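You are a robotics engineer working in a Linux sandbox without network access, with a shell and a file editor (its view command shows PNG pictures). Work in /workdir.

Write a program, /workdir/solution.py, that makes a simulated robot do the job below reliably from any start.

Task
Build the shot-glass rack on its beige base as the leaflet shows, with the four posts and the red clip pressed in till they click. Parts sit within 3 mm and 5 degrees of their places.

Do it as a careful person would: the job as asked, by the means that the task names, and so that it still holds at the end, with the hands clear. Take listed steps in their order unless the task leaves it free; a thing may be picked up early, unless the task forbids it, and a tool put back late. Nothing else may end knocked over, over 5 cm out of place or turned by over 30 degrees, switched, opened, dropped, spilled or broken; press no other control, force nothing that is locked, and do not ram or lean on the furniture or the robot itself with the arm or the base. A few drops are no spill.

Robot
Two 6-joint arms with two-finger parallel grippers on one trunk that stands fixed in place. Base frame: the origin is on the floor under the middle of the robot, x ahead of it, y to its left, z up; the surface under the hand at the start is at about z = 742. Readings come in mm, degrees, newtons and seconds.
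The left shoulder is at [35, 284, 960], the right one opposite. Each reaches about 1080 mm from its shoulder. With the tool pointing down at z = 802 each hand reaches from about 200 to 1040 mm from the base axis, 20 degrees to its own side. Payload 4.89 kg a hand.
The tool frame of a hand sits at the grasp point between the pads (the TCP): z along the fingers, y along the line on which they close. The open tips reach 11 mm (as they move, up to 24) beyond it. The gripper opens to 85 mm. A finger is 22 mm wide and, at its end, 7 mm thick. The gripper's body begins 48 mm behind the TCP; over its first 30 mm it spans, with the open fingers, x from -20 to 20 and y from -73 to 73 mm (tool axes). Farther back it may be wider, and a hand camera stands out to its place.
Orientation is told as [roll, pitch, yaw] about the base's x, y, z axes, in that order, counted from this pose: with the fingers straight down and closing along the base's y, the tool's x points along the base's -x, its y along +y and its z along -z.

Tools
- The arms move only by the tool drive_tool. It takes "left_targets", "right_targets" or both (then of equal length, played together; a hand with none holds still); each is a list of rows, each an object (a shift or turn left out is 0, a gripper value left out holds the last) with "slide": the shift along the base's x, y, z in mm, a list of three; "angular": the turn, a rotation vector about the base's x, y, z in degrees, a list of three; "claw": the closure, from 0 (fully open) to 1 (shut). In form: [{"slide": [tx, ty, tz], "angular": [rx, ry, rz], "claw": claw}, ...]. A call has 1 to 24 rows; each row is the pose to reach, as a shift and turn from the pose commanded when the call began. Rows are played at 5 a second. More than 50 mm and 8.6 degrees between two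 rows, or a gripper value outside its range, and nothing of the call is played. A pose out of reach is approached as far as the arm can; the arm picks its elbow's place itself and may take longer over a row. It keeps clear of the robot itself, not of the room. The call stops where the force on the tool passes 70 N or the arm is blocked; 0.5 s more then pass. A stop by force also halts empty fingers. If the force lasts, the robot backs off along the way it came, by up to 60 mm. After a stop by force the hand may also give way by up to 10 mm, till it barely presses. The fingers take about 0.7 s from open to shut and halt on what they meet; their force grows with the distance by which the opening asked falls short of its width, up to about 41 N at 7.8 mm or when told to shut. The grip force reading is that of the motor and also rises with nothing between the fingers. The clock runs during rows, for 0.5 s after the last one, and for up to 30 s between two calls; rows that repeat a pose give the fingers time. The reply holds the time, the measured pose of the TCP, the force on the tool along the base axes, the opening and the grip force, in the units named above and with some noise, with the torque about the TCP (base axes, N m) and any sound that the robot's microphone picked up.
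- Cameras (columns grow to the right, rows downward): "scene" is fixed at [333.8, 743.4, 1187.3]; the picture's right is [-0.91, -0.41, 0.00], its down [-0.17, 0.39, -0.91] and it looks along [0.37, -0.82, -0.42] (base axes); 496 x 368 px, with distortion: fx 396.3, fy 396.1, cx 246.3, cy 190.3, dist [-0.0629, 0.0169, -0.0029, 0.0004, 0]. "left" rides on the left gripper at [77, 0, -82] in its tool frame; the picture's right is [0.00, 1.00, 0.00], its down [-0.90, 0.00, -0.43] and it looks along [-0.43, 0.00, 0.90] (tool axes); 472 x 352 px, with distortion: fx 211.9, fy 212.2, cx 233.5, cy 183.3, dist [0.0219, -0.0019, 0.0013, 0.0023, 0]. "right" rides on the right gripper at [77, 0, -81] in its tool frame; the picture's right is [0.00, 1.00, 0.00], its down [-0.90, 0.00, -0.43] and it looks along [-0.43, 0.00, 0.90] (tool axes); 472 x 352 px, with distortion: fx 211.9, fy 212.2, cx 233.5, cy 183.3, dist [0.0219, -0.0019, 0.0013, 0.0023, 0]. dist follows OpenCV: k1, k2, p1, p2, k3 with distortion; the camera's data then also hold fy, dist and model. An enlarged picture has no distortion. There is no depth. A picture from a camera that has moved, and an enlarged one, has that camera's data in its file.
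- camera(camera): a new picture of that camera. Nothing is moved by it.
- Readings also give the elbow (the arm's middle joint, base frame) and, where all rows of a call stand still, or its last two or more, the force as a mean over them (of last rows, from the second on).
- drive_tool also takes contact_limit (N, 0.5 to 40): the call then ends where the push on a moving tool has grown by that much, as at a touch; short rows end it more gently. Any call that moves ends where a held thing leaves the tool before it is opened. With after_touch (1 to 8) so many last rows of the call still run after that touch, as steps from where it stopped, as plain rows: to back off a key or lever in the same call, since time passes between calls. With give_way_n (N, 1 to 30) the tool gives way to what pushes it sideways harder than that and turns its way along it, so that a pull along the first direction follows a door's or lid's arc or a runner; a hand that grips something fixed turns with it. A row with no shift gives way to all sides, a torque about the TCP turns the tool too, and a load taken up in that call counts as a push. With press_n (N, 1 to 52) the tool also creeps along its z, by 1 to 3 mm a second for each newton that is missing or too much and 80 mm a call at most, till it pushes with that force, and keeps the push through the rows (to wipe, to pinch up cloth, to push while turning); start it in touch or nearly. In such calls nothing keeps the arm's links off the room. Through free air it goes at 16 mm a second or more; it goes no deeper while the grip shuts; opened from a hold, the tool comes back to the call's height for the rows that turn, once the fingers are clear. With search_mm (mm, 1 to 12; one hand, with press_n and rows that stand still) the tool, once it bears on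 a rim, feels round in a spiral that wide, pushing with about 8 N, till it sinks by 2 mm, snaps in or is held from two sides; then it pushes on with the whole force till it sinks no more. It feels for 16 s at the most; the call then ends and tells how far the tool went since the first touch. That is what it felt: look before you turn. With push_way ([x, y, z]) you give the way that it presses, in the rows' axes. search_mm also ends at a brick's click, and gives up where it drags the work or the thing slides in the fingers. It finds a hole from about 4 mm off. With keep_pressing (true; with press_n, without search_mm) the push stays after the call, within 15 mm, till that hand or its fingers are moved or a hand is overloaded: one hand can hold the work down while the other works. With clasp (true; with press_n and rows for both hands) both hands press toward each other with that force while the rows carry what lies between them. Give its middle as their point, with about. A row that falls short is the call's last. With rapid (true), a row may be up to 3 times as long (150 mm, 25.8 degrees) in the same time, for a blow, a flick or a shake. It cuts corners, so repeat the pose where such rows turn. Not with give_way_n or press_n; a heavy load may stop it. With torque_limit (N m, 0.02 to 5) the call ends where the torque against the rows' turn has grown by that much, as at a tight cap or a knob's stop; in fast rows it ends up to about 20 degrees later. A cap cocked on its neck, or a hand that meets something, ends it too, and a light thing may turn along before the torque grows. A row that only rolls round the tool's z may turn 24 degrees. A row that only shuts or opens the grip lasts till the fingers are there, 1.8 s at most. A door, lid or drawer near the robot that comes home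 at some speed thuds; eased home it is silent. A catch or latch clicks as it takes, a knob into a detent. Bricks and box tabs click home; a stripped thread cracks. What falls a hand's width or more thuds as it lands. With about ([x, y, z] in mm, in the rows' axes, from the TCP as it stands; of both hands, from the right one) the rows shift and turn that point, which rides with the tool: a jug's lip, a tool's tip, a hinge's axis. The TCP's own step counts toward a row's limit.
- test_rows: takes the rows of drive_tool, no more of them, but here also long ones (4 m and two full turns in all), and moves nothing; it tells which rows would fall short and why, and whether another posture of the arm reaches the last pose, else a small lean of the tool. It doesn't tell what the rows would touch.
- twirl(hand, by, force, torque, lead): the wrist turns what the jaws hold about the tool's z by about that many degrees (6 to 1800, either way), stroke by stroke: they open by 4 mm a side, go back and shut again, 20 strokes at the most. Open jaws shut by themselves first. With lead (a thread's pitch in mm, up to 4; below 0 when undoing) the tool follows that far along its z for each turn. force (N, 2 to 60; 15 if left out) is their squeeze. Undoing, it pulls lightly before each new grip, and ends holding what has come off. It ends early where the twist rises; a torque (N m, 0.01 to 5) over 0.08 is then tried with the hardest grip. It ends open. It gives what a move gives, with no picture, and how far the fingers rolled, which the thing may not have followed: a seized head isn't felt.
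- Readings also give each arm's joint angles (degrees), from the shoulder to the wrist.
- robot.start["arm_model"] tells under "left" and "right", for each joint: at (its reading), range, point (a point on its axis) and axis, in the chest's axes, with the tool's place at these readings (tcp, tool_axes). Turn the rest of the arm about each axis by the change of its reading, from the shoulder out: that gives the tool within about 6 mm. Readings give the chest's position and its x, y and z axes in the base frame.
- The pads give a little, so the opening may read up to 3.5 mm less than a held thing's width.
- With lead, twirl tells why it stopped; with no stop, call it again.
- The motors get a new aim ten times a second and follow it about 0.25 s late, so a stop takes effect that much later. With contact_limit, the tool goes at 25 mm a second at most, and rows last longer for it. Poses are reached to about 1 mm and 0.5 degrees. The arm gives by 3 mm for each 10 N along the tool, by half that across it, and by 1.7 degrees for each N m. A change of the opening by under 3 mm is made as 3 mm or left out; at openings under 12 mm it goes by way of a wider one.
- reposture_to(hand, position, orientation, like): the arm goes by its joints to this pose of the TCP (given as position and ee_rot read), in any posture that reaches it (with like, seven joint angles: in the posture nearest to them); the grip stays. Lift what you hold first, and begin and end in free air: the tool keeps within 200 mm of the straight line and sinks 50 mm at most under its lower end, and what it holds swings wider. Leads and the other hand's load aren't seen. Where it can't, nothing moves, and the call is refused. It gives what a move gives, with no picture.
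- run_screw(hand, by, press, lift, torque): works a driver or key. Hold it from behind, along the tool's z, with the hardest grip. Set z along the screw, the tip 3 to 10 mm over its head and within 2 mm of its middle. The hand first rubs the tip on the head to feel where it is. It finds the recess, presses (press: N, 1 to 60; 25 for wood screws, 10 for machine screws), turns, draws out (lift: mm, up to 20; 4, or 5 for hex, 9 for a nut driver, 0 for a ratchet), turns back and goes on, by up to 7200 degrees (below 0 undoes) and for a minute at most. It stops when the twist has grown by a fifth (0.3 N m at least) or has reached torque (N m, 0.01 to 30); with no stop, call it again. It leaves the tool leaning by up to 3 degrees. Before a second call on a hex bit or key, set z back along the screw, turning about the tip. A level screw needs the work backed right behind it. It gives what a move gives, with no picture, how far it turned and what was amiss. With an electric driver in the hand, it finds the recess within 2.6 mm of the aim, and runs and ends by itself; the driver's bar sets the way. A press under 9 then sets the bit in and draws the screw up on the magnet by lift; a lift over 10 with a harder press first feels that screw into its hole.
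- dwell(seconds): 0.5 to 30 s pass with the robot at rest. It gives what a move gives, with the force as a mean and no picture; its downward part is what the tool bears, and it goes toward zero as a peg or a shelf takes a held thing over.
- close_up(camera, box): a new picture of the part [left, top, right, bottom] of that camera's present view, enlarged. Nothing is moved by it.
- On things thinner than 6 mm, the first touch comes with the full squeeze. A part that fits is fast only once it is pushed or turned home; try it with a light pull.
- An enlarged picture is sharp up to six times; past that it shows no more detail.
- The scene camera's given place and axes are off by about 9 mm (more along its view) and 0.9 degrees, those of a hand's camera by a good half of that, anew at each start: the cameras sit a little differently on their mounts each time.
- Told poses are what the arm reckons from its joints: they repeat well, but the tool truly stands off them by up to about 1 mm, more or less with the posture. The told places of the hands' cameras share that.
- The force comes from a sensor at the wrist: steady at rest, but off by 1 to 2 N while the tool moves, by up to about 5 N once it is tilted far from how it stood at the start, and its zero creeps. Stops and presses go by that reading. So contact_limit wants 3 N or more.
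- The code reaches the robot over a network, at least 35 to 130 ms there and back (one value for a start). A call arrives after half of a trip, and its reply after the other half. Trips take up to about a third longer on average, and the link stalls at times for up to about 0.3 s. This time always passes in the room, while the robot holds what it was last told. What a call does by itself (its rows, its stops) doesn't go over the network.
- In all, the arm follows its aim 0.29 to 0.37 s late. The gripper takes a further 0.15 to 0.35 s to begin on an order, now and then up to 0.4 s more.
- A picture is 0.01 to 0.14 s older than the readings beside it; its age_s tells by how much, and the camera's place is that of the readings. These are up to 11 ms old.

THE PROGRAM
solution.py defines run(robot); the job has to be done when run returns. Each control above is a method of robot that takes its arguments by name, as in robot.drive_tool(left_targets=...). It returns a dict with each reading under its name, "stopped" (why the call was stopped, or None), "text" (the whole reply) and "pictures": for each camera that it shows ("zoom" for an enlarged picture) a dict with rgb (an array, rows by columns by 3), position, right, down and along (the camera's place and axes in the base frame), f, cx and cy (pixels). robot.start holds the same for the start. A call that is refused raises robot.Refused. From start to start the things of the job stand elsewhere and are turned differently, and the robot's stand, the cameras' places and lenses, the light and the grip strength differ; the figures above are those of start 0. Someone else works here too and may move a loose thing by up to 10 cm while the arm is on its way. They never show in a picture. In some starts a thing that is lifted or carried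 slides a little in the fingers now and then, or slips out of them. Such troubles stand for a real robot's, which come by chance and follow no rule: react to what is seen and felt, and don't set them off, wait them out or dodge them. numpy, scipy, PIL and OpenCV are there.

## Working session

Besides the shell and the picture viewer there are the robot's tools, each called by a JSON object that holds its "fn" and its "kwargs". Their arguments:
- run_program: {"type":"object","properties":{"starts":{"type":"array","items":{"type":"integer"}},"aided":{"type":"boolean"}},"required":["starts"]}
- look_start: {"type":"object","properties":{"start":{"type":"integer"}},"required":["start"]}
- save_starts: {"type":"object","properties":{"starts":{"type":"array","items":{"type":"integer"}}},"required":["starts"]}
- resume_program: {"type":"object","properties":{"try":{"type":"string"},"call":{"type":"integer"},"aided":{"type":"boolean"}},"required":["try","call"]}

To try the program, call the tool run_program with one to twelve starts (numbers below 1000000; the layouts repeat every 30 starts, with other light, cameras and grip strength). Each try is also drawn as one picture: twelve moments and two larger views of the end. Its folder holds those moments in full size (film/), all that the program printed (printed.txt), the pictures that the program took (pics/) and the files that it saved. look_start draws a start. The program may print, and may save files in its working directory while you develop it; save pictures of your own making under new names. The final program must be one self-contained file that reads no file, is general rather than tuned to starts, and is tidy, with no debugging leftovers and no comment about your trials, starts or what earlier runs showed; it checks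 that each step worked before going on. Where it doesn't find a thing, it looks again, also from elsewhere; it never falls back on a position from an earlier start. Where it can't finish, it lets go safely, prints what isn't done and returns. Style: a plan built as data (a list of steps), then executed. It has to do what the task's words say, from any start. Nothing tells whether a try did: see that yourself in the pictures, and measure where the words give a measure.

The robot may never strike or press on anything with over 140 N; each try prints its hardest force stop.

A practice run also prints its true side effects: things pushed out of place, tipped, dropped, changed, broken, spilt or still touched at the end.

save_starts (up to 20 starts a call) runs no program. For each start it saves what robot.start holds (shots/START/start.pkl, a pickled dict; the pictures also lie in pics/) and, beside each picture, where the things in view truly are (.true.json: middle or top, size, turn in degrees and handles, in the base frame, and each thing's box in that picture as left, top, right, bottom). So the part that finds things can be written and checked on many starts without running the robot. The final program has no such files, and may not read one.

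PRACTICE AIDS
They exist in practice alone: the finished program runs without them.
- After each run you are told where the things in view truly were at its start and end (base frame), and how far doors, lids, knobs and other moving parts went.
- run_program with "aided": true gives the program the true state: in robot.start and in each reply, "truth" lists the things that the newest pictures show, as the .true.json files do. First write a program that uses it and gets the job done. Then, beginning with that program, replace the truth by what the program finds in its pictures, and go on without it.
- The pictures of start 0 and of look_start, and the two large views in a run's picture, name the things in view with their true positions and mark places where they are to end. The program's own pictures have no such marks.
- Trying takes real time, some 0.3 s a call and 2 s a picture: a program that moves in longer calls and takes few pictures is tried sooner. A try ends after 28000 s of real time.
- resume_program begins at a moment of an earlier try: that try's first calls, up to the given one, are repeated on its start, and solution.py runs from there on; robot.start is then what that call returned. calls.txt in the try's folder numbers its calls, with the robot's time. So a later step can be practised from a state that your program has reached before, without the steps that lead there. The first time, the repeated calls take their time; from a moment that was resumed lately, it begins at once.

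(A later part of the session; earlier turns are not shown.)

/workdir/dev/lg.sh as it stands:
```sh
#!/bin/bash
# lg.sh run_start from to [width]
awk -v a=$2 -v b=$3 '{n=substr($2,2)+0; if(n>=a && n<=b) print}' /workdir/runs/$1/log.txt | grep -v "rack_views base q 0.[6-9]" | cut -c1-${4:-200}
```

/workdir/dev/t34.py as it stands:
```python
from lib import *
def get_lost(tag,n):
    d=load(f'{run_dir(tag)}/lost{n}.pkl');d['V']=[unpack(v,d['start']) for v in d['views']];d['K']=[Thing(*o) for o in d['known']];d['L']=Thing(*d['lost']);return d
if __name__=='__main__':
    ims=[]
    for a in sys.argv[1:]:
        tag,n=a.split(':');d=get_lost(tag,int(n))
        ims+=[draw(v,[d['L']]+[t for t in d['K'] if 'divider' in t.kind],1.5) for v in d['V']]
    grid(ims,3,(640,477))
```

{"fn": "run_program", "kwargs": {"starts": [12,19,9,22,18,7,1,3], "aided": true}}

```text
start 12: the program ran to its end; ended at 1628 s after 609 calls; force stops 0; side effects: none; picture: runs/019_start12/film.png
truly, at the start (base frame, mm): glass rack base middle [551.0, 98.0, 762.0], turned -96.0 degrees; long divider middle [536.0, -111.0, 771.0], turned 16.0 degrees; long divider middle [555.0, -176.0, 771.0], turned 16.0 degrees; long divider middle [584.0, -274.0, 771.0], turned 16.0 degrees; short divider middle [546.0, -144.0, 771.0], turned 16.0 degrees; short divider middle [565.0, -209.0, 771.0], turned 16.0 degrees; short divider middle [574.0, -242.0, 771.0], turned 16.0 degrees; short divider middle [594.0, -307.0, 771.0], turned 16.0 degrees; long rail middle [606.0, 273.0, 749.0], turned -1.0 degrees; short rail middle [578.0, 327.0, 749.0], turned 0.0 degrees; long rail middle [609.0, 368.0, 749.0], turned 0.0 degrees; short rail middle [668.0, 439.0, 749.0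], turned -178.0 degrees; corner post middle [789.0, 320.0, 751.0], turned -72.0 degrees; corner post middle [734.0, 159.0, 783.0], turned -87.0 degrees; corner post middle [736.0, 109.0, 783.0], turned -87.0 degrees; corner post middle [739.0, 60.0, 783.0], turned -87.0 degrees
truly, at the end (base frame, mm): glass rack base middle [551.0, 98.0, 762.0], turned -96.0 degrees; long divider middle [597.0, 93.0, 773.0], turned 83.0 degrees; long divider middle [554.0, 98.0, 773.0], turned 84.0 degrees; long divider middle [583.0, -269.0, 763.0], turned 17.0 degrees; short divider middle [550.0, -144.0, 771.0], turned 17.0 degrees; short divider middle [570.0, -209.0, 771.0], turned 17.0 degrees; short divider middle [581.0, -241.0, 772.0], turned 17.0 degrees; short divider middle [601.0, -308.0, 772.0], turned 17.0 degrees; long rail middle [606.0, 273.0, 749.0], turned -1.0 degrees; short rail middle [578.0, 327.0, 749.0], turned 0.0 degrees; long rail middle [609.0, 368.0, 749.0], turned 0.0 degrees; short rail middle [668.0, 439.0, 749.0], turned -178.0 degrees; corner post middle [789.0, 320.0, 751.0], turned -72.0 degrees; corner post middle [734.0, 159.0, 783.0], turned -87.0 degrees; corner post middle [736.0, 109.0, 783.0], turned -87.0 degrees; corner post middle [739.0, 60.0, 783.0], turned -87.0 degrees
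Stopped because no long divider is found that the hands can take to its seat. Not fitted: long divider, short divider, short divider, short divider, short divider

start 19: the program ran to its end; ended at 716 s after 379 calls; force stops 0; side effects: none; picture: runs/019_start19/film.png
truly, at the start (base frame, mm): glass rack base middle [527.0, -28.0, 762.0], turned 1.0 degrees; long divider middle [516.0, -255.0, 771.0], turned 3.0 degrees; long divider middle [520.0, -323.0, 771.0], turned 3.0 degrees; long divider middle [525.0, -425.0, 771.0], turned 3.0 degrees; short divider middle [518.0, -289.0, 771.0], turned 3.0 degrees; short divider middle [521.0, -357.0, 771.0], turned 3.0 degrees; short divider middle [523.0, -391.0, 771.0], turned 3.0 degrees; short divider middle [527.0, -459.0, 771.0], turned 3.0 degrees; long rail middle [627.0, 118.0, 749.0], turned 2.0 degrees; short rail middle [559.0, 175.0, 749.0], turned -7.0 degrees; long rail middle [560.0, 229.0, 749.0], turned 0.0 degrees; short rail middle [660.0, 279.0, 749.0], turned -6.0 degrees; corner post middle [694.0, -120.0, 751.0], turned 52.0 degrees; corner post middle [736.0, -185.0, 751.0], turned 132.0 degrees; corner post middle [620.0, -181.0, 751.0], turned 178.0 degrees; corner post middle [528.0, -188.0, 751.0], turned -152.0 degrees
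truly, at the end (base frame, mm): glass rack base middle [528.0, -27.0, 762.0], turned 1.0 degrees; long divider middle [528.0, -24.0, 772.0], turned 1.0 degrees; long divider middle [527.0, 20.0, 772.0], turned 1.0 degrees; long divider middle [529.0, -68.0, 772.0], turned 1.0 degrees; short divider middle [506.0, -24.0, 773.0], turned 91.0 degrees; short divider middle [550.0, -23.0, 773.0], turned 91.0 degrees; short divider middle [594.0, -23.0, 773.0], turned 91.0 degrees; short divider middle [462.0, -25.0, 773.0], turned 91.0 degrees; long rail middle [627.0, 118.0, 749.0], turned 2.0 degrees; short rail middle [559.0, 175.0, 749.0], turned -7.0 degrees; long rail middle [560.0, 229.0, 749.0], turned 0.0 degrees; short rail middle [660.0, 279.0, 749.0], turned -6.0 degrees; corner post middle [694.0, -120.0, 751.0], turned 52.0 degrees; corner post middle [736.0, -185.0, 751.0], turned 132.0 degrees; corner post middle [620.0, -181.0, 751.0], turned 178.0 degrees; corner post middle [528.0, -188.0, 751.0], turned -152.0 degrees

start 9: the program ran to its end; ended at 1581 s after 685 calls; force stops 0; side effects: none; picture: runs/019_start9/film.png
truly, at the start (base frame, mm): glass rack base middle [556.0, -10.0, 762.0], turned -96.0 degrees; long divider middle [502.0, -207.0, 771.0], turned 10.0 degrees; long divider middle [513.0, -274.0, 771.0], turned 10.0 degrees; long divider middle [530.0, -374.0, 771.0], turned 10.0 degrees; short divider middle [508.0, -240.0, 771.0], turned 10.0 degrees; short divider middle [519.0, -307.0, 771.0], turned 10.0 degrees; short divider middle [525.0, -341.0, 771.0], turned 10.0 degrees; short divider middle [536.0, -408.0, 771.0], turned 10.0 degrees; long rail middle [575.0, 172.0, 749.0], turned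 -5.0 degrees; short rail middle [600.0, 227.0, 749.0], turned 0.0 degrees; long rail middle [749.0, 267.0, 749.0], turned 1.0 degrees; short rail middle [675.0, 336.0, 749.0], turned -2.0 degrees; corner post middle [751.0, 185.0, 751.0], turned -172.0 degrees; corner post middle [680.0, -199.0, 751.0], turned -131.0 degrees; corner post middle [674.0, -300.0, 751.0], turned 115.0 degrees; corner post middle [743.0, -50.0, 783.0], turned -90.0 degrees
truly, at the end (base frame, mm): glass rack base middle [556.0, -10.0, 762.0], turned -96.0 degrees; long divider middle [559.0, -10.0, 772.0], turned 84.0 degrees; long divider middle [515.0, -6.0, 772.0], turned -96.0 degrees; long divider middle [603.0, -15.0, 772.0], turned 84.0 degrees; short divider middle [561.0, 12.0, 773.0], turned -6.0 degrees; short divider middle [557.0, -32.0, 773.0], turned -6.0 degrees; short divider middle [566.0, 55.0, 773.0], turned 174.0 degrees; short divider middle [552.0, -76.0, 773.0], turned -6.0 degrees; long rail middle [575.0, 172.0, 749.0], turned -5.0 degrees; short rail middle [600.0, 227.0, 749.0], turned 0.0 degrees; long rail middle [749.0, 267.0, 749.0], turned 1.0 degrees; short rail middle [675.0, 336.0, 749.0], turned -2.0 degrees; corner post middle [751.0, 185.0, 751.0], turned -172.0 degrees; corner post middle [673.0, -192.0, 752.0], turned 138.0 degrees; corner post middle [690.0, -292.0, 751.0], turned 25.0 degrees; corner post middle [743.0, -50.0, 783.0], turned -90.0 degrees

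start 22: the program ran to its end; ended at 624 s after 331 calls; force stops 0; side effects: none; picture: runs/019_start22/film.png
truly, at the start (base frame, mm): glass rack base middle [636.0, -83.0, 762.0], turned 174.0 degrees; long divider middle [657.0, -255.0, 771.0], turned 3.0 degrees; long divider middle [660.0, -323.0, 771.0], turned 3.0 degrees; long divider middle [665.0, -425.0, 771.0], turned 3.0 degrees; short divider middle [659.0, -289.0, 771.0], turned 3.0 degrees; short divider middle [662.0, -357.0, 771.0], turned 3.0 degrees; short divider middle [663.0, -391.0, 771.0], turned 3.0 degrees; short divider middle [666.0, -459.0, 771.0], turned 3.0 degrees; long rail middle [749.0, 126.0, 749.0], turned -1.0 degrees; short rail middle [610.0, 77.0, 749.0], turned -176.0 degrees; long rail middle [758.0, 237.0, 749.0], turned 0.0 degrees; short rail middle [720.0, 187.0, 749.0], turned 1.0 degrees; corner post middle [843.0, 50.0, 783.0], turned -90.0 degrees; corner post middle [816.0, 83.0, 751.0], turned -178.0 degrees; corner post middle [829.0, -280.0, 751.0], turned -20.0 degrees; corner post middle [932.0, -374.0, 750.0], turned 57.0 degrees
truly, at the end (base frame, mm): glass rack base middle [636.0, -81.0, 762.0], turned 174.0 degrees; long divider middle [636.0, -84.0, 772.0], turned -6.0 degrees; long divider middle [632.0, -128.0, 772.0], turned -6.0 degrees; long divider middle [640.0, -41.0, 772.0], turned -6.0 degrees; short divider middle [658.0, -86.0, 773.0], turned 85.0 degrees; short divider middle [614.0, -82.0, 773.0], turned 84.0 degrees; short divider middle [702.0, -91.0, 773.0], turned 84.0 degrees; short divider middle [570.0, -78.0, 773.0], turned 84.0 degrees; long rail middle [749.0, 126.0, 749.0], turned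 -1.0 degrees; short rail middle [610.0, 77.0, 749.0], turned -176.0 degrees; long rail middle [758.0, 237.0, 749.0], turned 0.0 degrees; short rail middle [720.0, 187.0, 749.0], turned 1.0 degrees; corner post middle [843.0, 50.0, 783.0], turned -90.0 degrees; corner post middle [816.0, 83.0, 751.0], turned -178.0 degrees; corner post middle [829.0, -280.0, 751.0], turned -20.0 degrees; corner post middle [932.0, -374.0, 750.0], turned 57.0 degrees

start 18: the program ran to its end; ended at 1609 s after 717 calls; force stops 1, the hardest at 70 N; side effects: none; picture: runs/019_start18/film.png
truly, at the start (base frame, mm): glass rack base middle [596.0, -65.0, 762.0], turned -93.0 degrees; long divider middle [609.0, -263.0, 771.0], turned -13.0 degrees; long divider middle [594.0, -329.0, 771.0], turned -13.0 degrees; long divider middle [571.0, -429.0, 771.0], turned -13.0 degrees; short divider middle [601.0, -296.0, 771.0], turned -13.0 degrees; short divider middle [586.0, -363.0, 771.0], turned -13.0 degrees; short divider middle [578.0, -396.0, 771.0], turned -13.0 degrees; short divider middle [563.0, -462.0, 771.0], turned -13.0 degrees; long rail middle [665.0, 121.0, 749.0], turned 0.0 degrees; short rail middle [690.0, 169.0, 749.0], turned 1.0 degrees; long rail middle [600.0, 218.0, 749.0], turned 0.0 degrees; short rail middle [611.0, 286.0, 749.0], turned -1.0 degrees; corner post middle [779.0, 82.0, 751.0], turned -6.0 degrees; corner post middle [809.0, 237.0, 751.0], turned 110.0 degrees; corner post middle [777.0, -343.0, 751.0], turned 115.0 degrees; corner post middle [763.0, -192.0, 751.0], turned 90.0 degrees
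truly, at the end (base frame, mm): glass rack base middle [596.0, -65.0, 762.0], turned -93.0 degrees; long divider middle [556.0, -62.0, 772.0], turned 87.0 degrees; long divider middle [643.0, -67.0, 773.0], turned 87.0 degrees; long divider middle [599.0, -65.0, 772.0], turned 87.0 degrees; short divider middle [596.0, -131.0, 773.0], turned -3.0 degrees; short divider middle [603.0, 1.0, 773.0], turned -3.0 degrees; short divider middle [601.0, -43.0, 773.0], turned -3.0 degrees; short divider middle [599.0, -86.0, 773.0], turned -3.0 degrees; long rail middle [665.0, 121.0, 749.0], turned 0.0 degrees; short rail middle [690.0, 169.0, 749.0], turned 1.0 degrees; long rail middle [600.0, 218.0, 749.0], turned 0.0 degrees; short rail middle [611.0, 286.0, 749.0], turned -1.0 degrees; corner post middle [779.0, 82.0, 751.0], turned -6.0 degrees; corner post middle [809.0, 237.0, 751.0], turned 110.0 degrees; corner post middle [777.0, -343.0, 751.0], turned 115.0 degrees; corner post middle [763.0, -192.0, 751.0], turned 90.0 degrees

start 7: the program ran to its end; ended at 1370 s after 654 calls; force stops 0; side effects: none; picture: runs/019_start7/film.png
truly, at the start (base frame, mm): glass rack base middle [574.0, 13.0, 762.0], turned -90.0 degrees; long divider middle [544.0, -185.0, 771.0], turned 10.0 degrees; long divider middle [556.0, -252.0, 771.0], turned 10.0 degrees; long divider middle [574.0, -353.0, 771.0], turned 10.0 degrees; short divider middle [550.0, -219.0, 771.0], turned 10.0 degrees; short divider middle [562.0, -286.0, 771.0], turned 10.0 degrees; short divider middle [568.0, -319.0, 771.0], turned 10.0 degrees; short divider middle [580.0, -386.0, 771.0], turned 10.0 degrees; long rail middle [615.0, 171.0, 749.0], turned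 0.0 degrees; short rail middle [580.0, 231.0, 749.0], turned 3.0 degrees; long rail middle [615.0, 275.0, 749.0], turned 0.0 degrees; short rail middle [503.0, 331.0, 749.0], turned 178.0 degrees; corner post middle [830.0, 260.0, 750.0], turned 23.0 degrees; corner post middle [750.0, -116.0, 751.0], turned -69.0 degrees; corner post middle [747.0, 7.0, 783.0], turned -82.0 degrees; corner post middle [741.0, -349.0, 751.0], turned 3.0 degrees
truly, at the end (base frame, mm): glass rack base middle [574.0, 28.0, 762.0], turned -91.0 degrees; long divider middle [490.0, -124.0, 743.0], turned 8.0 degrees; long divider middle [577.0, 28.0, 773.0], turned 89.0 degrees; long divider middle [621.0, 28.0, 773.0], turned 89.0 degrees; short divider middle [547.0, -193.0, 771.0], turned 8.0 degrees; short divider middle [557.0, -260.0, 771.0], turned 8.0 degrees; short divider middle [562.0, -294.0, 771.0], turned 8.0 degrees; short divider middle [573.0, -361.0, 771.0], turned 8.0 degrees; long rail middle [615.0, 171.0, 749.0], turned 0.0 degrees; short rail middle [580.0, 231.0, 749.0], turned 3.0 degrees; long rail middle [615.0, 275.0, 749.0], turned 0.0 degrees; short rail middle [503.0, 331.0, 749.0], turned 178.0 degrees; corner post middle [830.0, 260.0, 750.0], turned 23.0 degrees; corner post middle [750.0, -116.0, 751.0], turned -69.0 degrees; corner post middle [747.0, 7.0, 783.0], turned -82.0 degrees; corner post middle [741.0, -349.0, 751.0], turned 3.0 degrees
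Stopped because the fingers met something on their way to the long divider. Not fitted: long divider, short divider, short divider, short divider, short divider

start 1: the program ran to its end; ended at 1245 s after 493 calls; force stops 0; side effects: none; picture: runs/019_start1/film.png
truly, at the start (base frame, mm): glass rack base middle [548.0, -14.0, 762.0], turned -90.0 degrees; long divider middle [616.0, -225.0, 771.0], turned -14.0 degrees; long divider middle [600.0, -291.0, 771.0], turned -14.0 degrees; long divider middle [576.0, -390.0, 771.0], turned -14.0 degrees; short divider middle [608.0, -258.0, 771.0], turned -14.0 degrees; short divider middle [592.0, -324.0, 771.0], turned -14.0 degrees; short divider middle [584.0, -357.0, 771.0], turned -14.0 degrees; short divider middle [568.0, -423.0, 771.0], turned -14.0 degrees; long rail middle [626.0, 176.0, 749.0], turned 0.0 degrees; short rail middle [597.0, 225.0, 749.0], turned 3.0 degrees; long rail middle [613.0, 271.0, 749.0], turned -1.0 degrees; short rail middle [510.0, 324.0, 749.0], turned -5.0 degrees; corner post middle [750.0, -149.0, 751.0], turned 44.0 degrees; corner post middle [761.0, -99.0, 751.0], turned -176.0 degrees; corner post middle [765.0, 231.0, 751.0], turned 95.0 degrees; corner post middle [723.0, -43.0, 783.0], turned -81.0 degrees
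truly, at the end (base frame, mm): glass rack base middle [548.0, -13.0, 762.0], turned -90.0 degrees; long divider middle [507.0, -13.0, 772.0], turned 90.0 degrees; long divider middle [595.0, -13.0, 772.0], turned 90.0 degrees; long divider middle [551.0, -13.0, 772.0], turned 90.0 degrees; short divider middle [551.0, 53.0, 773.0], turned 0.0 degrees; short divider middle [551.0, -79.0, 773.0], turned -180.0 degrees; short divider middle [551.0, -35.0, 773.0], turned 0.0 degrees; short divider middle [551.0, 9.0, 773.0], turned 0.0 degrees; long rail middle [626.0, 176.0, 749.0], turned 0.0 degrees; short rail middle [597.0, 225.0, 749.0], turned 3.0 degrees; long rail middle [613.0, 271.0, 749.0], turned -1.0 degrees; short rail middle [510.0, 324.0, 749.0], turned -5.0 degrees; corner post middle [750.0, -149.0, 751.0], turned 44.0 degrees; corner post middle [761.0, -99.0, 751.0], turned -176.0 degrees; corner post middle [765.0, 231.0, 751.0], turned 95.0 degrees; corner post middle [723.0, -43.0, 783.0], turned -81.0 degrees

start 3: the program ran to its end; ended at 1703 s after 721 calls; force stops 0; side effects: none; picture: runs/019_start3/film.png
truly, at the start (base frame, mm): glass rack base middle [565.0, 3.0, 762.0], turned -85.0 degrees; long divider middle [502.0, -236.0, 771.0], turned 35.0 degrees; long divider middle [540.0, -292.0, 771.0], turned 35.0 degrees; long divider middle [598.0, -376.0, 771.0], turned 35.0 degrees; short divider middle [521.0, -264.0, 771.0], turned 35.0 degrees; short divider middle [560.0, -320.0, 771.0], turned 35.0 degrees; short divider middle [579.0, -348.0, 771.0], turned 35.0 degrees; short divider middle [618.0, -404.0, 771.0], turned 35.0 degrees; long rail middle [565.0, 173.0, 749.0], turned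 179.0 degrees; short rail middle [605.0, 223.0, 749.0], turned 0.0 degrees; long rail middle [579.0, 267.0, 749.0], turned 2.0 degrees; short rail middle [576.0, 328.0, 749.0], turned -6.0 degrees; corner post middle [733.0, 214.0, 751.0], turned -100.0 degrees; corner post middle [749.0, 54.0, 783.0], turned -94.0 degrees; corner post middle [745.0, 4.0, 783.0], turned -94.0 degrees; corner post middle [744.0, -86.0, 751.0], turned 170.0 degrees
truly, at the end (base frame, mm): glass rack base middle [566.0, 3.0, 762.0], turned -85.0 degrees; long divider middle [569.0, 4.0, 772.0], turned 95.0 degrees; long divider middle [613.0, 7.0, 772.0], turned 95.0 degrees; long divider middle [525.0, 0.0, 772.0], turned -85.0 degrees; short divider middle [567.0, 26.0, 773.0], turned 5.0 degrees; short divider middle [571.0, -18.0, 773.0], turned 5.0 degrees; short divider middle [564.0, 69.0, 773.0], turned 5.0 degrees; short divider middle [575.0, -62.0, 773.0], turned 5.0 degrees; long rail middle [565.0, 173.0, 749.0], turned 179.0 degrees; short rail middle [605.0, 223.0, 749.0], turned 0.0 degrees; long rail middle [579.0, 267.0, 749.0], turned 2.0 degrees; short rail middle [576.0, 328.0, 749.0], turned -6.0 degrees; corner post middle [733.0, 214.0, 751.0], turned -100.0 degrees; corner post middle [749.0, 54.0, 783.0], turned -94.0 degrees; corner post middle [745.0, 4.0, 783.0], turned -94.0 degrees; corner post middle [744.0, -86.0, 751.0], turned 170.0 degrees
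```

```bash
cd /workdir; for s in 12 7 18; do echo == $s; grep -E "FORCED|TROUBLE|^ +[0-9]+ #[0-9]+ (lost|nudge|put_down)" runs/019_start$s/log.txt | grep -v "slipped out" | sed -E 's/ rack \[.*//; s/ +/ /g; s/\.[0-9]+\]/]/g' | cut -c1-135 | grep -v "lost .* False .* 1 \[" ; done
```

```text
== 12
 141 #70 FORCED DROP long divider right [ 515.2 -117.2 872. ]
 294 #139 FORCED DROP long divider right [ 540.1 -135.5 910]
 418 #185 TROUBLE the jaws did not close on the long divider
 478 #219 lost long divider True [ 560.9 -274.2 762] 0.88 [-0. 1. 0.] [([561.0, -274.0, 763], 90, 17.0)]
 516 #225 TROUBLE the fingers met something on their way to the long divider
 580 #259 lost long divider False [ 560.9 -274.2 762] 0.88 [-0. 1. 0.] [([561.0, -274.0, 763], 90, 17.0)]
 625 #266 lost long divider False [ 554. -251.8 768] 0.28 [ 0. 0.9 -0] [([561.0, -274.0, 763], 90, 17.0)]
 625 #266 TROUBLE no long divider is found that the hands can take to its seat
 710 #296 lost long divider True [ 561. -274.2 762] 0.88 [-0. 1. 0.] [([561.0, -274.0, 763], 90, 17.0)]
 710 #296 nudge 25.51 [ 561. -274.2 788] [47.9 14.3 0. ] True
 814 #334 lost long divider True [ 577.9 -269.1 762] 0.82 [-0. 1. 0.] [([578.0, -269.0, 763], 90, 17.0)]
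 852 #340 TROUBLE the fingers met something on their way to the long divider
 908 #374 lost long divider False [ 577.9 -269.1 762] 0.82 [-0. 1. 0.] [([578.0, -269.0, 763], 90, 17.0)]
 953 #381 lost long divider False [ 576.8 -271.4 780] 0.30 [-0.1 1. -0] [([578.0, -269.0, 763], 90, 17.0)]
 953 #381 TROUBLE no long divider is found that the hands can take to its seat
 1040 #411 lost long divider True [ 577.9 -269.5 763] 0.83 [0. 1. 0.] [([578.0, -269.0, 763], 90, 17.0)]
 1040 #411 nudge 23.16 [ 577.9 -269.5 789. ] [47.9 14.3 0. ] True
 1146 #449 lost long divider False [ 577.9 -269.5 763] 0.83 [0. 1. 0.] [([580.0, -269.0, 763], 90, 17.0)]
 1146 #449 nudge 24.43 [ 579.7 -269. 789. ] [47.8 14.6 0. ] True
 1233 #487 lost long divider False [ 579.7 -269. 763] 0.76 [0. 1. 0.] [([582.0, -269.0, 763], 90, 17.0)]
 1277 #494 lost long divider False [ 566.4 -269.5 787] 0.24 [-0.1 1. 0. ] [([582.0, -269.0, 763], 90, 17.0)]
 1277 #494 TROUBLE no long divider is found that the hands can take to its seat
 1364 #524 lost long divider True [ 581.4 -269.1 763] 0.80 [0. 1. 0.] [([582.0, -269.0, 763], 90, 17.0)]
 1364 #524 nudge 22.34 [ 581.4 -269.1 789. ] [16.7 5.2 0. ] True
 1469 #562 lost long divider False [ 581.4 -269.1 763] 0.80 [0. 1. 0.] [([582.0, -269.0, 763], 90, 17.0)]
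 1469 #562 nudge 22.47 [ 581.9 -269. 789. ] [16.7 5.2 0. ] True
 1551 #600 lost long divider False [ 581.9 -269. 763] 0.78 [0. 1. 0.] [([583.0, -269.0, 763], 90, 17.0)]
 1596 #607 lost long divider False [ 581.5 -270.8 779] 0.20 [0. 0.9 0] [([583.0, -269.0, 763], 90, 17.0)]
 1596 #607 TROUBLE no long divider is found that the hands can take to its seat
== 7
 100 #50 FORCED DROP long divider right [ 548.1 -105.9 911. ]
 155 #82 lost long divider True [ 522.4 -141. 743] 0.84 [-0. 1. -0.] [([522.0, -141.0, 743], 90, 8.0), ([556.0, -252.0, 771], 0, 10.0)]
 187 #88 TROUBLE the fingers met something on their way to the long divider
 244 #122 lost long divider False [ 522.4 -141. 743] 0.84 [-0. 1. -0.] [([522.0, -141.0, 743], 90, 8.0), ([556.0, -252.0, 771], 0, 10.0
 322 #164 nudge 28.67 [ 522.7 -141. 769] [17.3 2.5 0. ] True
 410 #204 lost long divider True [ 538.8 -138.3 743] 0.86 [-0. 1. -0.] [([538.0, -139.0, 743], 90, 8.0)]
 442 #210 TROUBLE the fingers met something on their way to the long divider
 503 #244 lost long divider False [ 538.8 -138.3 743] 0.86 [-0. 1. -0.] [([538.0, -139.0, 743], 90, 8.0)]
 520 #250 TROUBLE the fingers met something on their way to the long divider
 579 #284 lost long divider False [ 538.6 -138.3 743] 0.87 [-0. 1. -0.] [([538.0, -139.0, 743], 90, 8.0)]
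 579 #284 nudge 33.63 [ 538.7 -138.2 769. ] [-17.3 -2.5 0. ] True
 660 #322 lost long divider True [ 522.5 -140.9 743] 0.86 [-0. 1. 0.] [([521.0, -141.0, 743], 90, 8.0)]
 690 #328 TROUBLE the fingers met something on their way to the long divider
 753 #362 lost long divider False [ 522.5 -140.9 743] 0.86 [-0. 1. 0.] [([521.0, -141.0, 743], 90, 8.0)]
 769 #368 TROUBLE the fingers met something on their way to the long divider
 830 #402 lost long divider False [ 522.5 -140.5 743] 0.87 [-0. 1. 0.] [([521.0, -141.0, 743], 90, 8.0)]
 830 #402 nudge 25.74 [ 522.3 -140.7 769] [-29.7 -4.3 0. ] True
 920 #440 lost long divider True [ 492.7 -145. 743] 0.86 [-0. 1. -0.] [([492.0, -146.0, 743], 90, 8.0)]
 960 #447 TROUBLE the jaws did not close on the long divider
 1021 #482 lost long divider True [ 491. -123.3 743] 0.87 [-0. 1. 0.] [([490.0, -124.0, 743], 90, 8.0)]
 1054 #488 TROUBLE the fingers met something on their way to the long divider
 1116 #522 lost long divider False [ 491. -123.3 743] 0.87 [-0. 1. 0.] [([490.0, -124.0, 743], 90, 8.0)]
 1132 #528 TROUBLE the fingers met something on their way to the long divider
 1196 #562 lost long divider False [ 490.6 -123.7 743] 0.88 [-0. 1. 0.] [([490.0, -124.0, 743], 90, 8.0)]
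 1212 #568 TROUBLE the fingers met something on their way to the long divider
 1270 #602 lost long divider False [ 491.1 -123.1 743] 0.87 [-0. 1. 0.] [([490.0, -124.0, 743], 90, 8.0)]
 1285 #608 TROUBLE the fingers met something on their way to the long divider
 1344 #642 lost long divider False [ 490.9 -123.5 743] 0.87 [-0. 1. 0.] [([490.0, -124.0, 743], 90, 8.0)]
 1361 #648 TROUBLE the fingers met something on their way to the long divider
== 18
 135 #70 FORCED DROP long divider right [ 572.8 -325.2 872]
 336 #179 FORCED DROP short divider right [ 543.1 -457.8 910]
 390 #211 lost short divider True [ 588.9 -360.7 786. ] 0.60 [-0.3 0.3 0] [([601.0, -296.0, 771], 0, -13.0), ([586.0, -363.0, 771], 0, 
 432 #218 TROUBLE the jaws did not close on the short divider
 486 #250 lost short divider False [ 588.9 -360.7 786. ] 0.60 [-0.3 0.3 0] [([601.0, -296.0, 771], 0, -13.0), ([586.0, -363.0, 771], 0,
 546 #283 FORCED DROP short divider right [ 574. -178.4 910]
 657 #328 TROUBLE the fingers met something on their way to the short divider
 714 #360 lost short divider False [ 603.4 -294.3 771. ] 0.73 [0. 0. 1.] [([601.0, -295.0, 772], 5, -13.0), ([605.0, -315.0, 778], 45, 
 759 #367 TROUBLE the fingers met something on their way to the short divider
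 822 #400 lost short divider True [ 606.7 -314.4 777] 0.55 [ 0. -0.7 -0] [([602.0, -294.0, 772], 5, -13.0), ([605.0, -314.0, 778], 45, 
 859 #404 TROUBLE the short divider does not lie as it did
 915 #436 lost short divider True [ 606.7 -314.3 777] 0.52 [-0. 0.7 -0] [([602.0, -294.0, 772], 5, -13.0), ([605.0, -314.0, 778], 45, -
 953 #440 TROUBLE the short divider does not lie as it did
 1009 #472 lost short divider False [ 606.7 -314.1 778] 0.53 [-0. 0.7 -0] [([602.0, -294.0, 772], 5, -13.0), ([605.0, -314.0, 778], 45,
 1056 #479 TROUBLE the jaws did not close on the short divider
 1114 #513 lost short divider False [ 607.4 -311.9 778] 0.55 [-0. 0.7 -0] [([602.0, -291.0, 772], 5, -13.0), ([606.0, -312.0, 778], 45,
 1162 #521 TROUBLE the jaws did not close on the short divider
 1224 #556 lost short divider False [ 609.9 -316.6 777] 0.56 [ 0. -0.7 -0] [([602.0, -295.0, 775], 6, -13.0), ([608.0, -316.0, 778], 46
 1224 #556 nudge 17.02 [ 601.8 -348.8 784. ] [ 4.7 19.9 0. ] False
 1330 #595 lost short divider True [ 611.7 -304.3 777] 0.53 [-0. -0.7 -0] [([605.0, -283.0, 772], 5, -13.0), ([610.0, -304.0, 778], 45,
 1368 #599 TROUBLE the short divider does not lie as it did
 1423 #631 lost short divider True [ 611.5 -304.2 778] 0.54 [-0. 0.7 -0] [([605.0, -283.0, 772], 5, -13.0), ([610.0, -304.0, 778], 45, 
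 1423 #631 nudge 16.88 [ 604.1 -336.4 784] [ 4.6 20. 0. ] False
 1523 #670 lost short divider False [ 611.5 -304.2 778] 0.54 [-0. 0.7 -0] [([608.0, -269.0, 771], 0, -12.0), ([611.0, -304.0, 771], 0, 
```

```bash
cd /workdir && dev/lg.sh 019_start12 179 226 190 | cut -c1-190; echo; dev/lg.sh 019_start7 82 89 190;  dev/lg.sh 019_start7 482 489 190 | tail -8; echo; grep -n -i "force.*70\|stopped in" runs/019_start18/log.txt | grep -v touch | cut -c1-300; cd dev; python t34.py 019_start12:2 019_start7:0 019_start7:12
```

```text
  412 #181     R {'contact_limit': 12}  gap 19.70 F [-0.1, -0.1, 0.9] z 878.90 
  412 #182   fit024 pick long divider q 0.57 [-21.1  -0.4   0.    0.   -0.    0.1]
  412 #182   fit025 pick long divider q 0 [0. 0. 0. 0. 0. 0.]
  417 #184     R {'contact_limit': 5}  gap 19.70 F [0.3, -0.1, 0.1] z 809.70 
  418 #185     R {} 1.00 gap 0.00 F [0.4, 0.1, 0.6] z 809.70 
  418 #185 TROUBLE the jaws did not close on the long divider
  428 #191 survey long divider
  440 #211 find_lost
  440 #211 examine long divider
  478 #219 lost long divider True [ 560.9 -274.2  762.9] 0.88 [-0.  1.  0.] [([561.0, -274.0, 763.0], 90, 17.0)]
  478 #219 base [553.8  99.6 740.9] 0.76 ccli 59 (726 -39); llea 100 (893 -17); ldiv 88 (561 -274); lrai 67 (606 274); lrai 63 (608 368); nnei 100 (713 627); ppos 79 (734 160); ppos 75 (739 
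  478 #219   route long divider [ 560.9 -274.2  762.9] 0.88 25.2 right1 w50 open62 > left0
  478 #219   route [-16.8  -5.    0. ] long divider [ 560.9 -274.2  762.9] 0.88 25.3 right1 w50 open62 > left0
  478 #219   route [-28.7  -8.6   0. ] long divider [ 560.9 -274.2  762.9] 0.88 26.4 right1 w50 open62 > left0
  478 #219   route [-47.9 -14.3   0. ] long divider [ 560.9 -274.2  762.9] 0.88 26.4 right1 w50 open62 > left0
  478 #219   route [16.8  5.   0. ] long divider [ 560.9 -274.2  762.9] 0.88 25.3 right1 w50 open62 > left0
  478 #219   route [28.7  8.6  0. ] long divider [ 560.9 -274.2  762.9] 0.88 24.7 right1 w50 open62 > left0
  478 #219   route [47.9 14.3  0. ] long divider [ 560.9 -274.2  762.9] 0.88 24.6 right1 w50 open62 > left0
  478 #219 pick long divider 
  513 #222     R {'contact_limit': 12}  gap 62.60 F [0.3, 0.0, 0.2] z 847.50 
  513 #223   fit026 pick long divider q 0.75 [-0.2  0.1  0.  -0.   0.  -0. ]
  513 #223   fit027 pick long divider q 0.51 [ 0.1  0.3  0.  -0.  -0.  -0. ]
  516 #225     R {'contact_limit': 5}  gap 62.60 F [0.3, -0.4, 1.2] z 814.60 stopped in row 5 (right hand): touch
  516 #225 TROUBLE the fingers met something on their way to the long divider

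  155 #82 lost long divider True [ 522.4 -141.   743.4] 0.84 [-0.  1. -0.] [([522.0, -141.0, 743.0], 90, 8.0), ([556.0, -252.0, 771.0], 0, 10.0)]
  155 #82 base [576.5  13.4 741. ] 0.76 ccli 76 (732 -248); dhol 72 (562 -285); llea 100 (894 -37); ldiv 84 (522 -141); ldiv 56 (573 -352); ldiv 53 (556 -251); lrai 76 (615 171); lrai 76 (61
  155 #82   route long divider [ 522.4 -141.   743.4] 0.84 25.1 right0 w50 open62 > left0
  155 #82 pick long divider 
  184 #85     R {'contact_limit': 12}  gap 62.50 F [0.3, -0.4, 0.3] z 831.50 
  184 #86   fit003 pick long divider q 0.87 [-0.  -0.4  0.  -0.  -0.  -0.1]
  184 #86   fit004 pick long divider q 0.49 [-0.   0.1 -0.  -0.   0.   0. ]
  187 #88     R {'contact_limit': 5}  gap 62.50 F [-0.5, -0.8, 3.2] z 801.40 stopped in row 4 (right hand): touch
  187 #88 TROUBLE the fingers met something on their way to the long divider
 1021 #482 base [577.6  29.  741. ] 0.61 ccli 75 (731 -248); dhol 76 (557 -261); llea 100 (894 -37); ldiv 87 (491 -123); lrai 76 (614 170); lrai 72 (616 275); nnei 100 (715 524); ppos 75 (74
 1021 #482   route long divider [ 491.  -123.3  743.6] 0.87 23.5 right0 w50 open62 > left0
 1021 #482 pick long divider 
 1051 #485     R {'contact_limit': 12}  gap 62.00 F [-1.0, 0.8, -0.1] z 832.10 
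 1051 #486   fit031 pick long divider q 0.85 [ 0.6 -0.1 -0.   0.  -0.  -0. ]
 1051 #486   fit032 pick long divider q 0.51 [-0.1  0.1 -0.  -0.   0.   0.1]
 1054 #488     R {'contact_limit': 5}  gap 62.00 F [-1.6, 0.0, 1.0] z 801.90 stopped in row 4 (right hand): touch
 1054 #488 TROUBLE the fingers met something on their way to the long divider

219: 1162 #521     R {} 1.00 gap 7.50 F [1.0, 2.0, 4.6] z 821.20 stops so far: 1, the hardest at 70 N | stopped in row 1 (right hand): the force on the tool passed its limit at 70 N (the readings are from after the stop); the commanded pose is now the measured one
```

View /tmp/a.png

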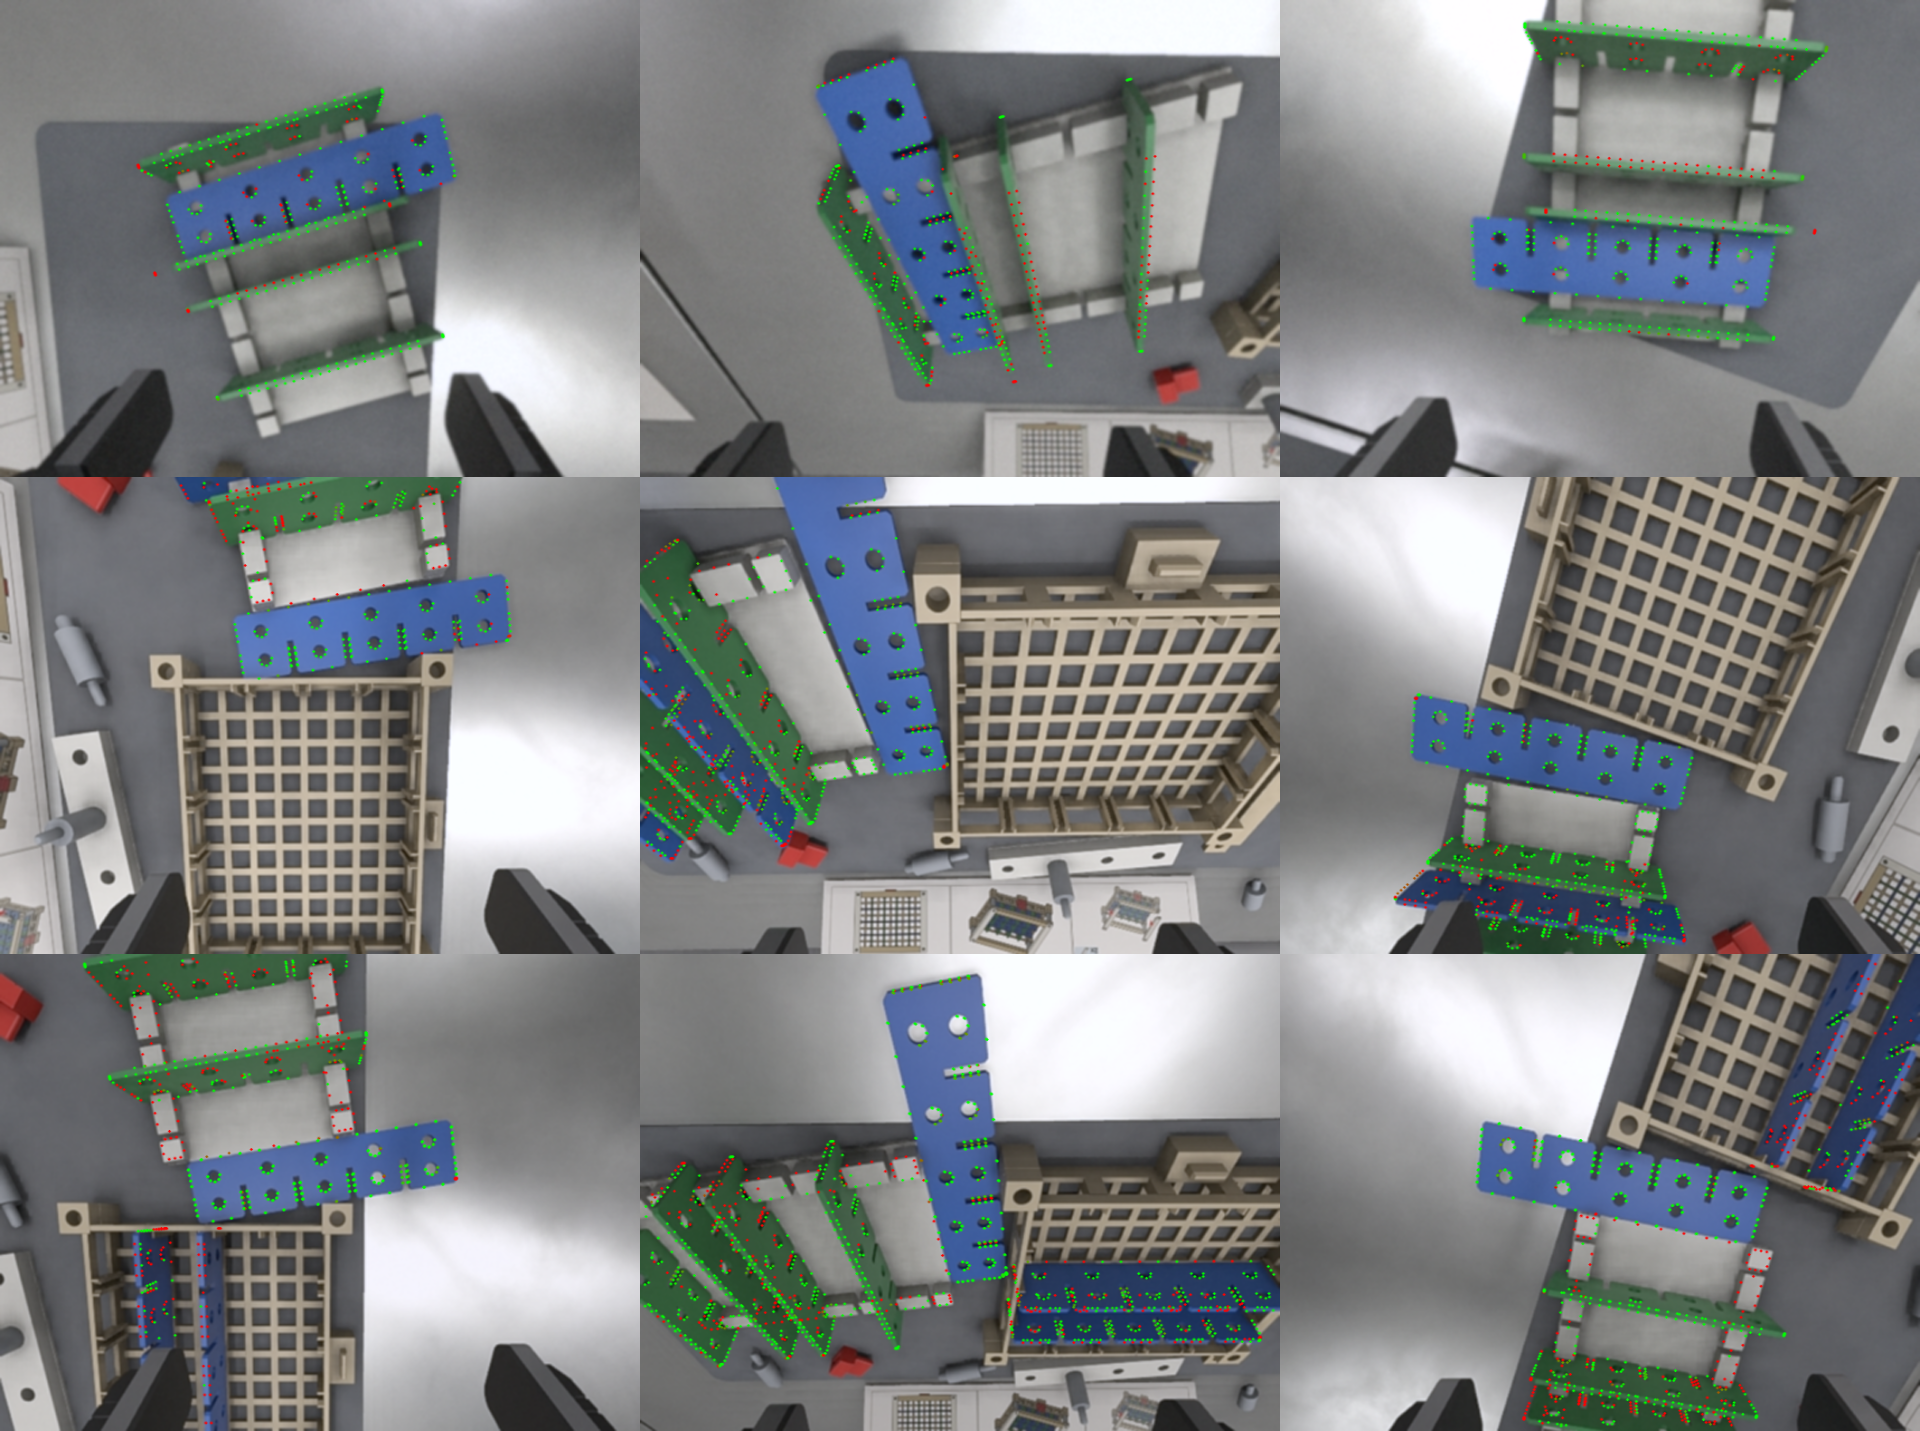

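```bash
cd /workdir && dev/lg.sh 019_start12 139 180 330 | grep -v "route \[" | sed -E 's/(ccli|llea|lrai|nnei|ppos|phol)[^;]*; ?//g'; echo; dev/lg.sh 019_start12 226 267 330 | sed -E 's/(ccli|llea|lrai|nnei|ppos|phol)[^;]*; ?//g'; cd dev; python t37.py 019_start12:0 019_start12:2 019_start12:3
```

```text
  294 #139 FORCED DROP long divider right [ 540.1 -135.5  910.7] rack [550.   98.6 762. ]
  296 #140     R {} 1.00 gap 0.00 F [-0.1, -0.1, -0.4] z 910.70 
  296 #140 TROUBLE the long divider slipped out of the jaws
  302 #143 survey long divider
  313 #163 find_lost
  313 #163 examine long divider
  354 #171 lost long divider False [ 555.6 -120.1  879.9] 1 [-0.  0.  1.] []
  354 #171 examine long divider
  398 #178 base [553.7 100.  740.9] 0.63 dhol 75 (564 -208); ldiv 69 (552 -253); sdiv 56 (545 -144); sdiv 55 (593 -306); sdiv 53 (564 -208)
  398 #178   route long divider [ 552.5 -253.2  770.9] 0.69 8.5 right0 w4 open20  right0
  398 #178 pick long divider 

  526 #231 survey long divider
  539 #251 find_lost
  539 #251 examine long divider
  580 #259 lost long divider False [ 560.9 -274.2  762.9] 0.88 [-0.  1.  0.] [([561.0, -274.0, 763.0], 90, 17.0)]
  580 #259 find_lost
  580 #259 examine long divider
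  625 #266 lost long divider False [ 554.  -251.8  768.6] 0.28 [ 0.   0.9 -0.4] [([561.0, -274.0, 763.0], 90, 17.0)]
  625 #266 base [553.1  99.1 740.9] 0.61 dhol 66 (563 -208); sdiv 59 (572 -239); sdiv 58 (593 -306); sdiv 54 (545 -143); sdiv 42 (563 -209)
  625 #266 TROUBLE no long divider is found that the hands can take to its seat
019_start12:0 1.00(e2 t0/0) 1.00(e0 t0/0) 1.00(e1 t0/0) -> 1.00(e2 t0/0) 1.00(e0 t0/0) 0.83(e1 t0/0) 0s
019_start12:2 1.00(e2 t0/0) 1.00(e2 t0/0) -> 1.00(e2 t0/0) 1.00(e2 t0/0) 0.88(e0 t89/90)* 19s
019_start12:3 1.00(e2 t0/0) -> 1.00(e2 t0/0) 105s
```

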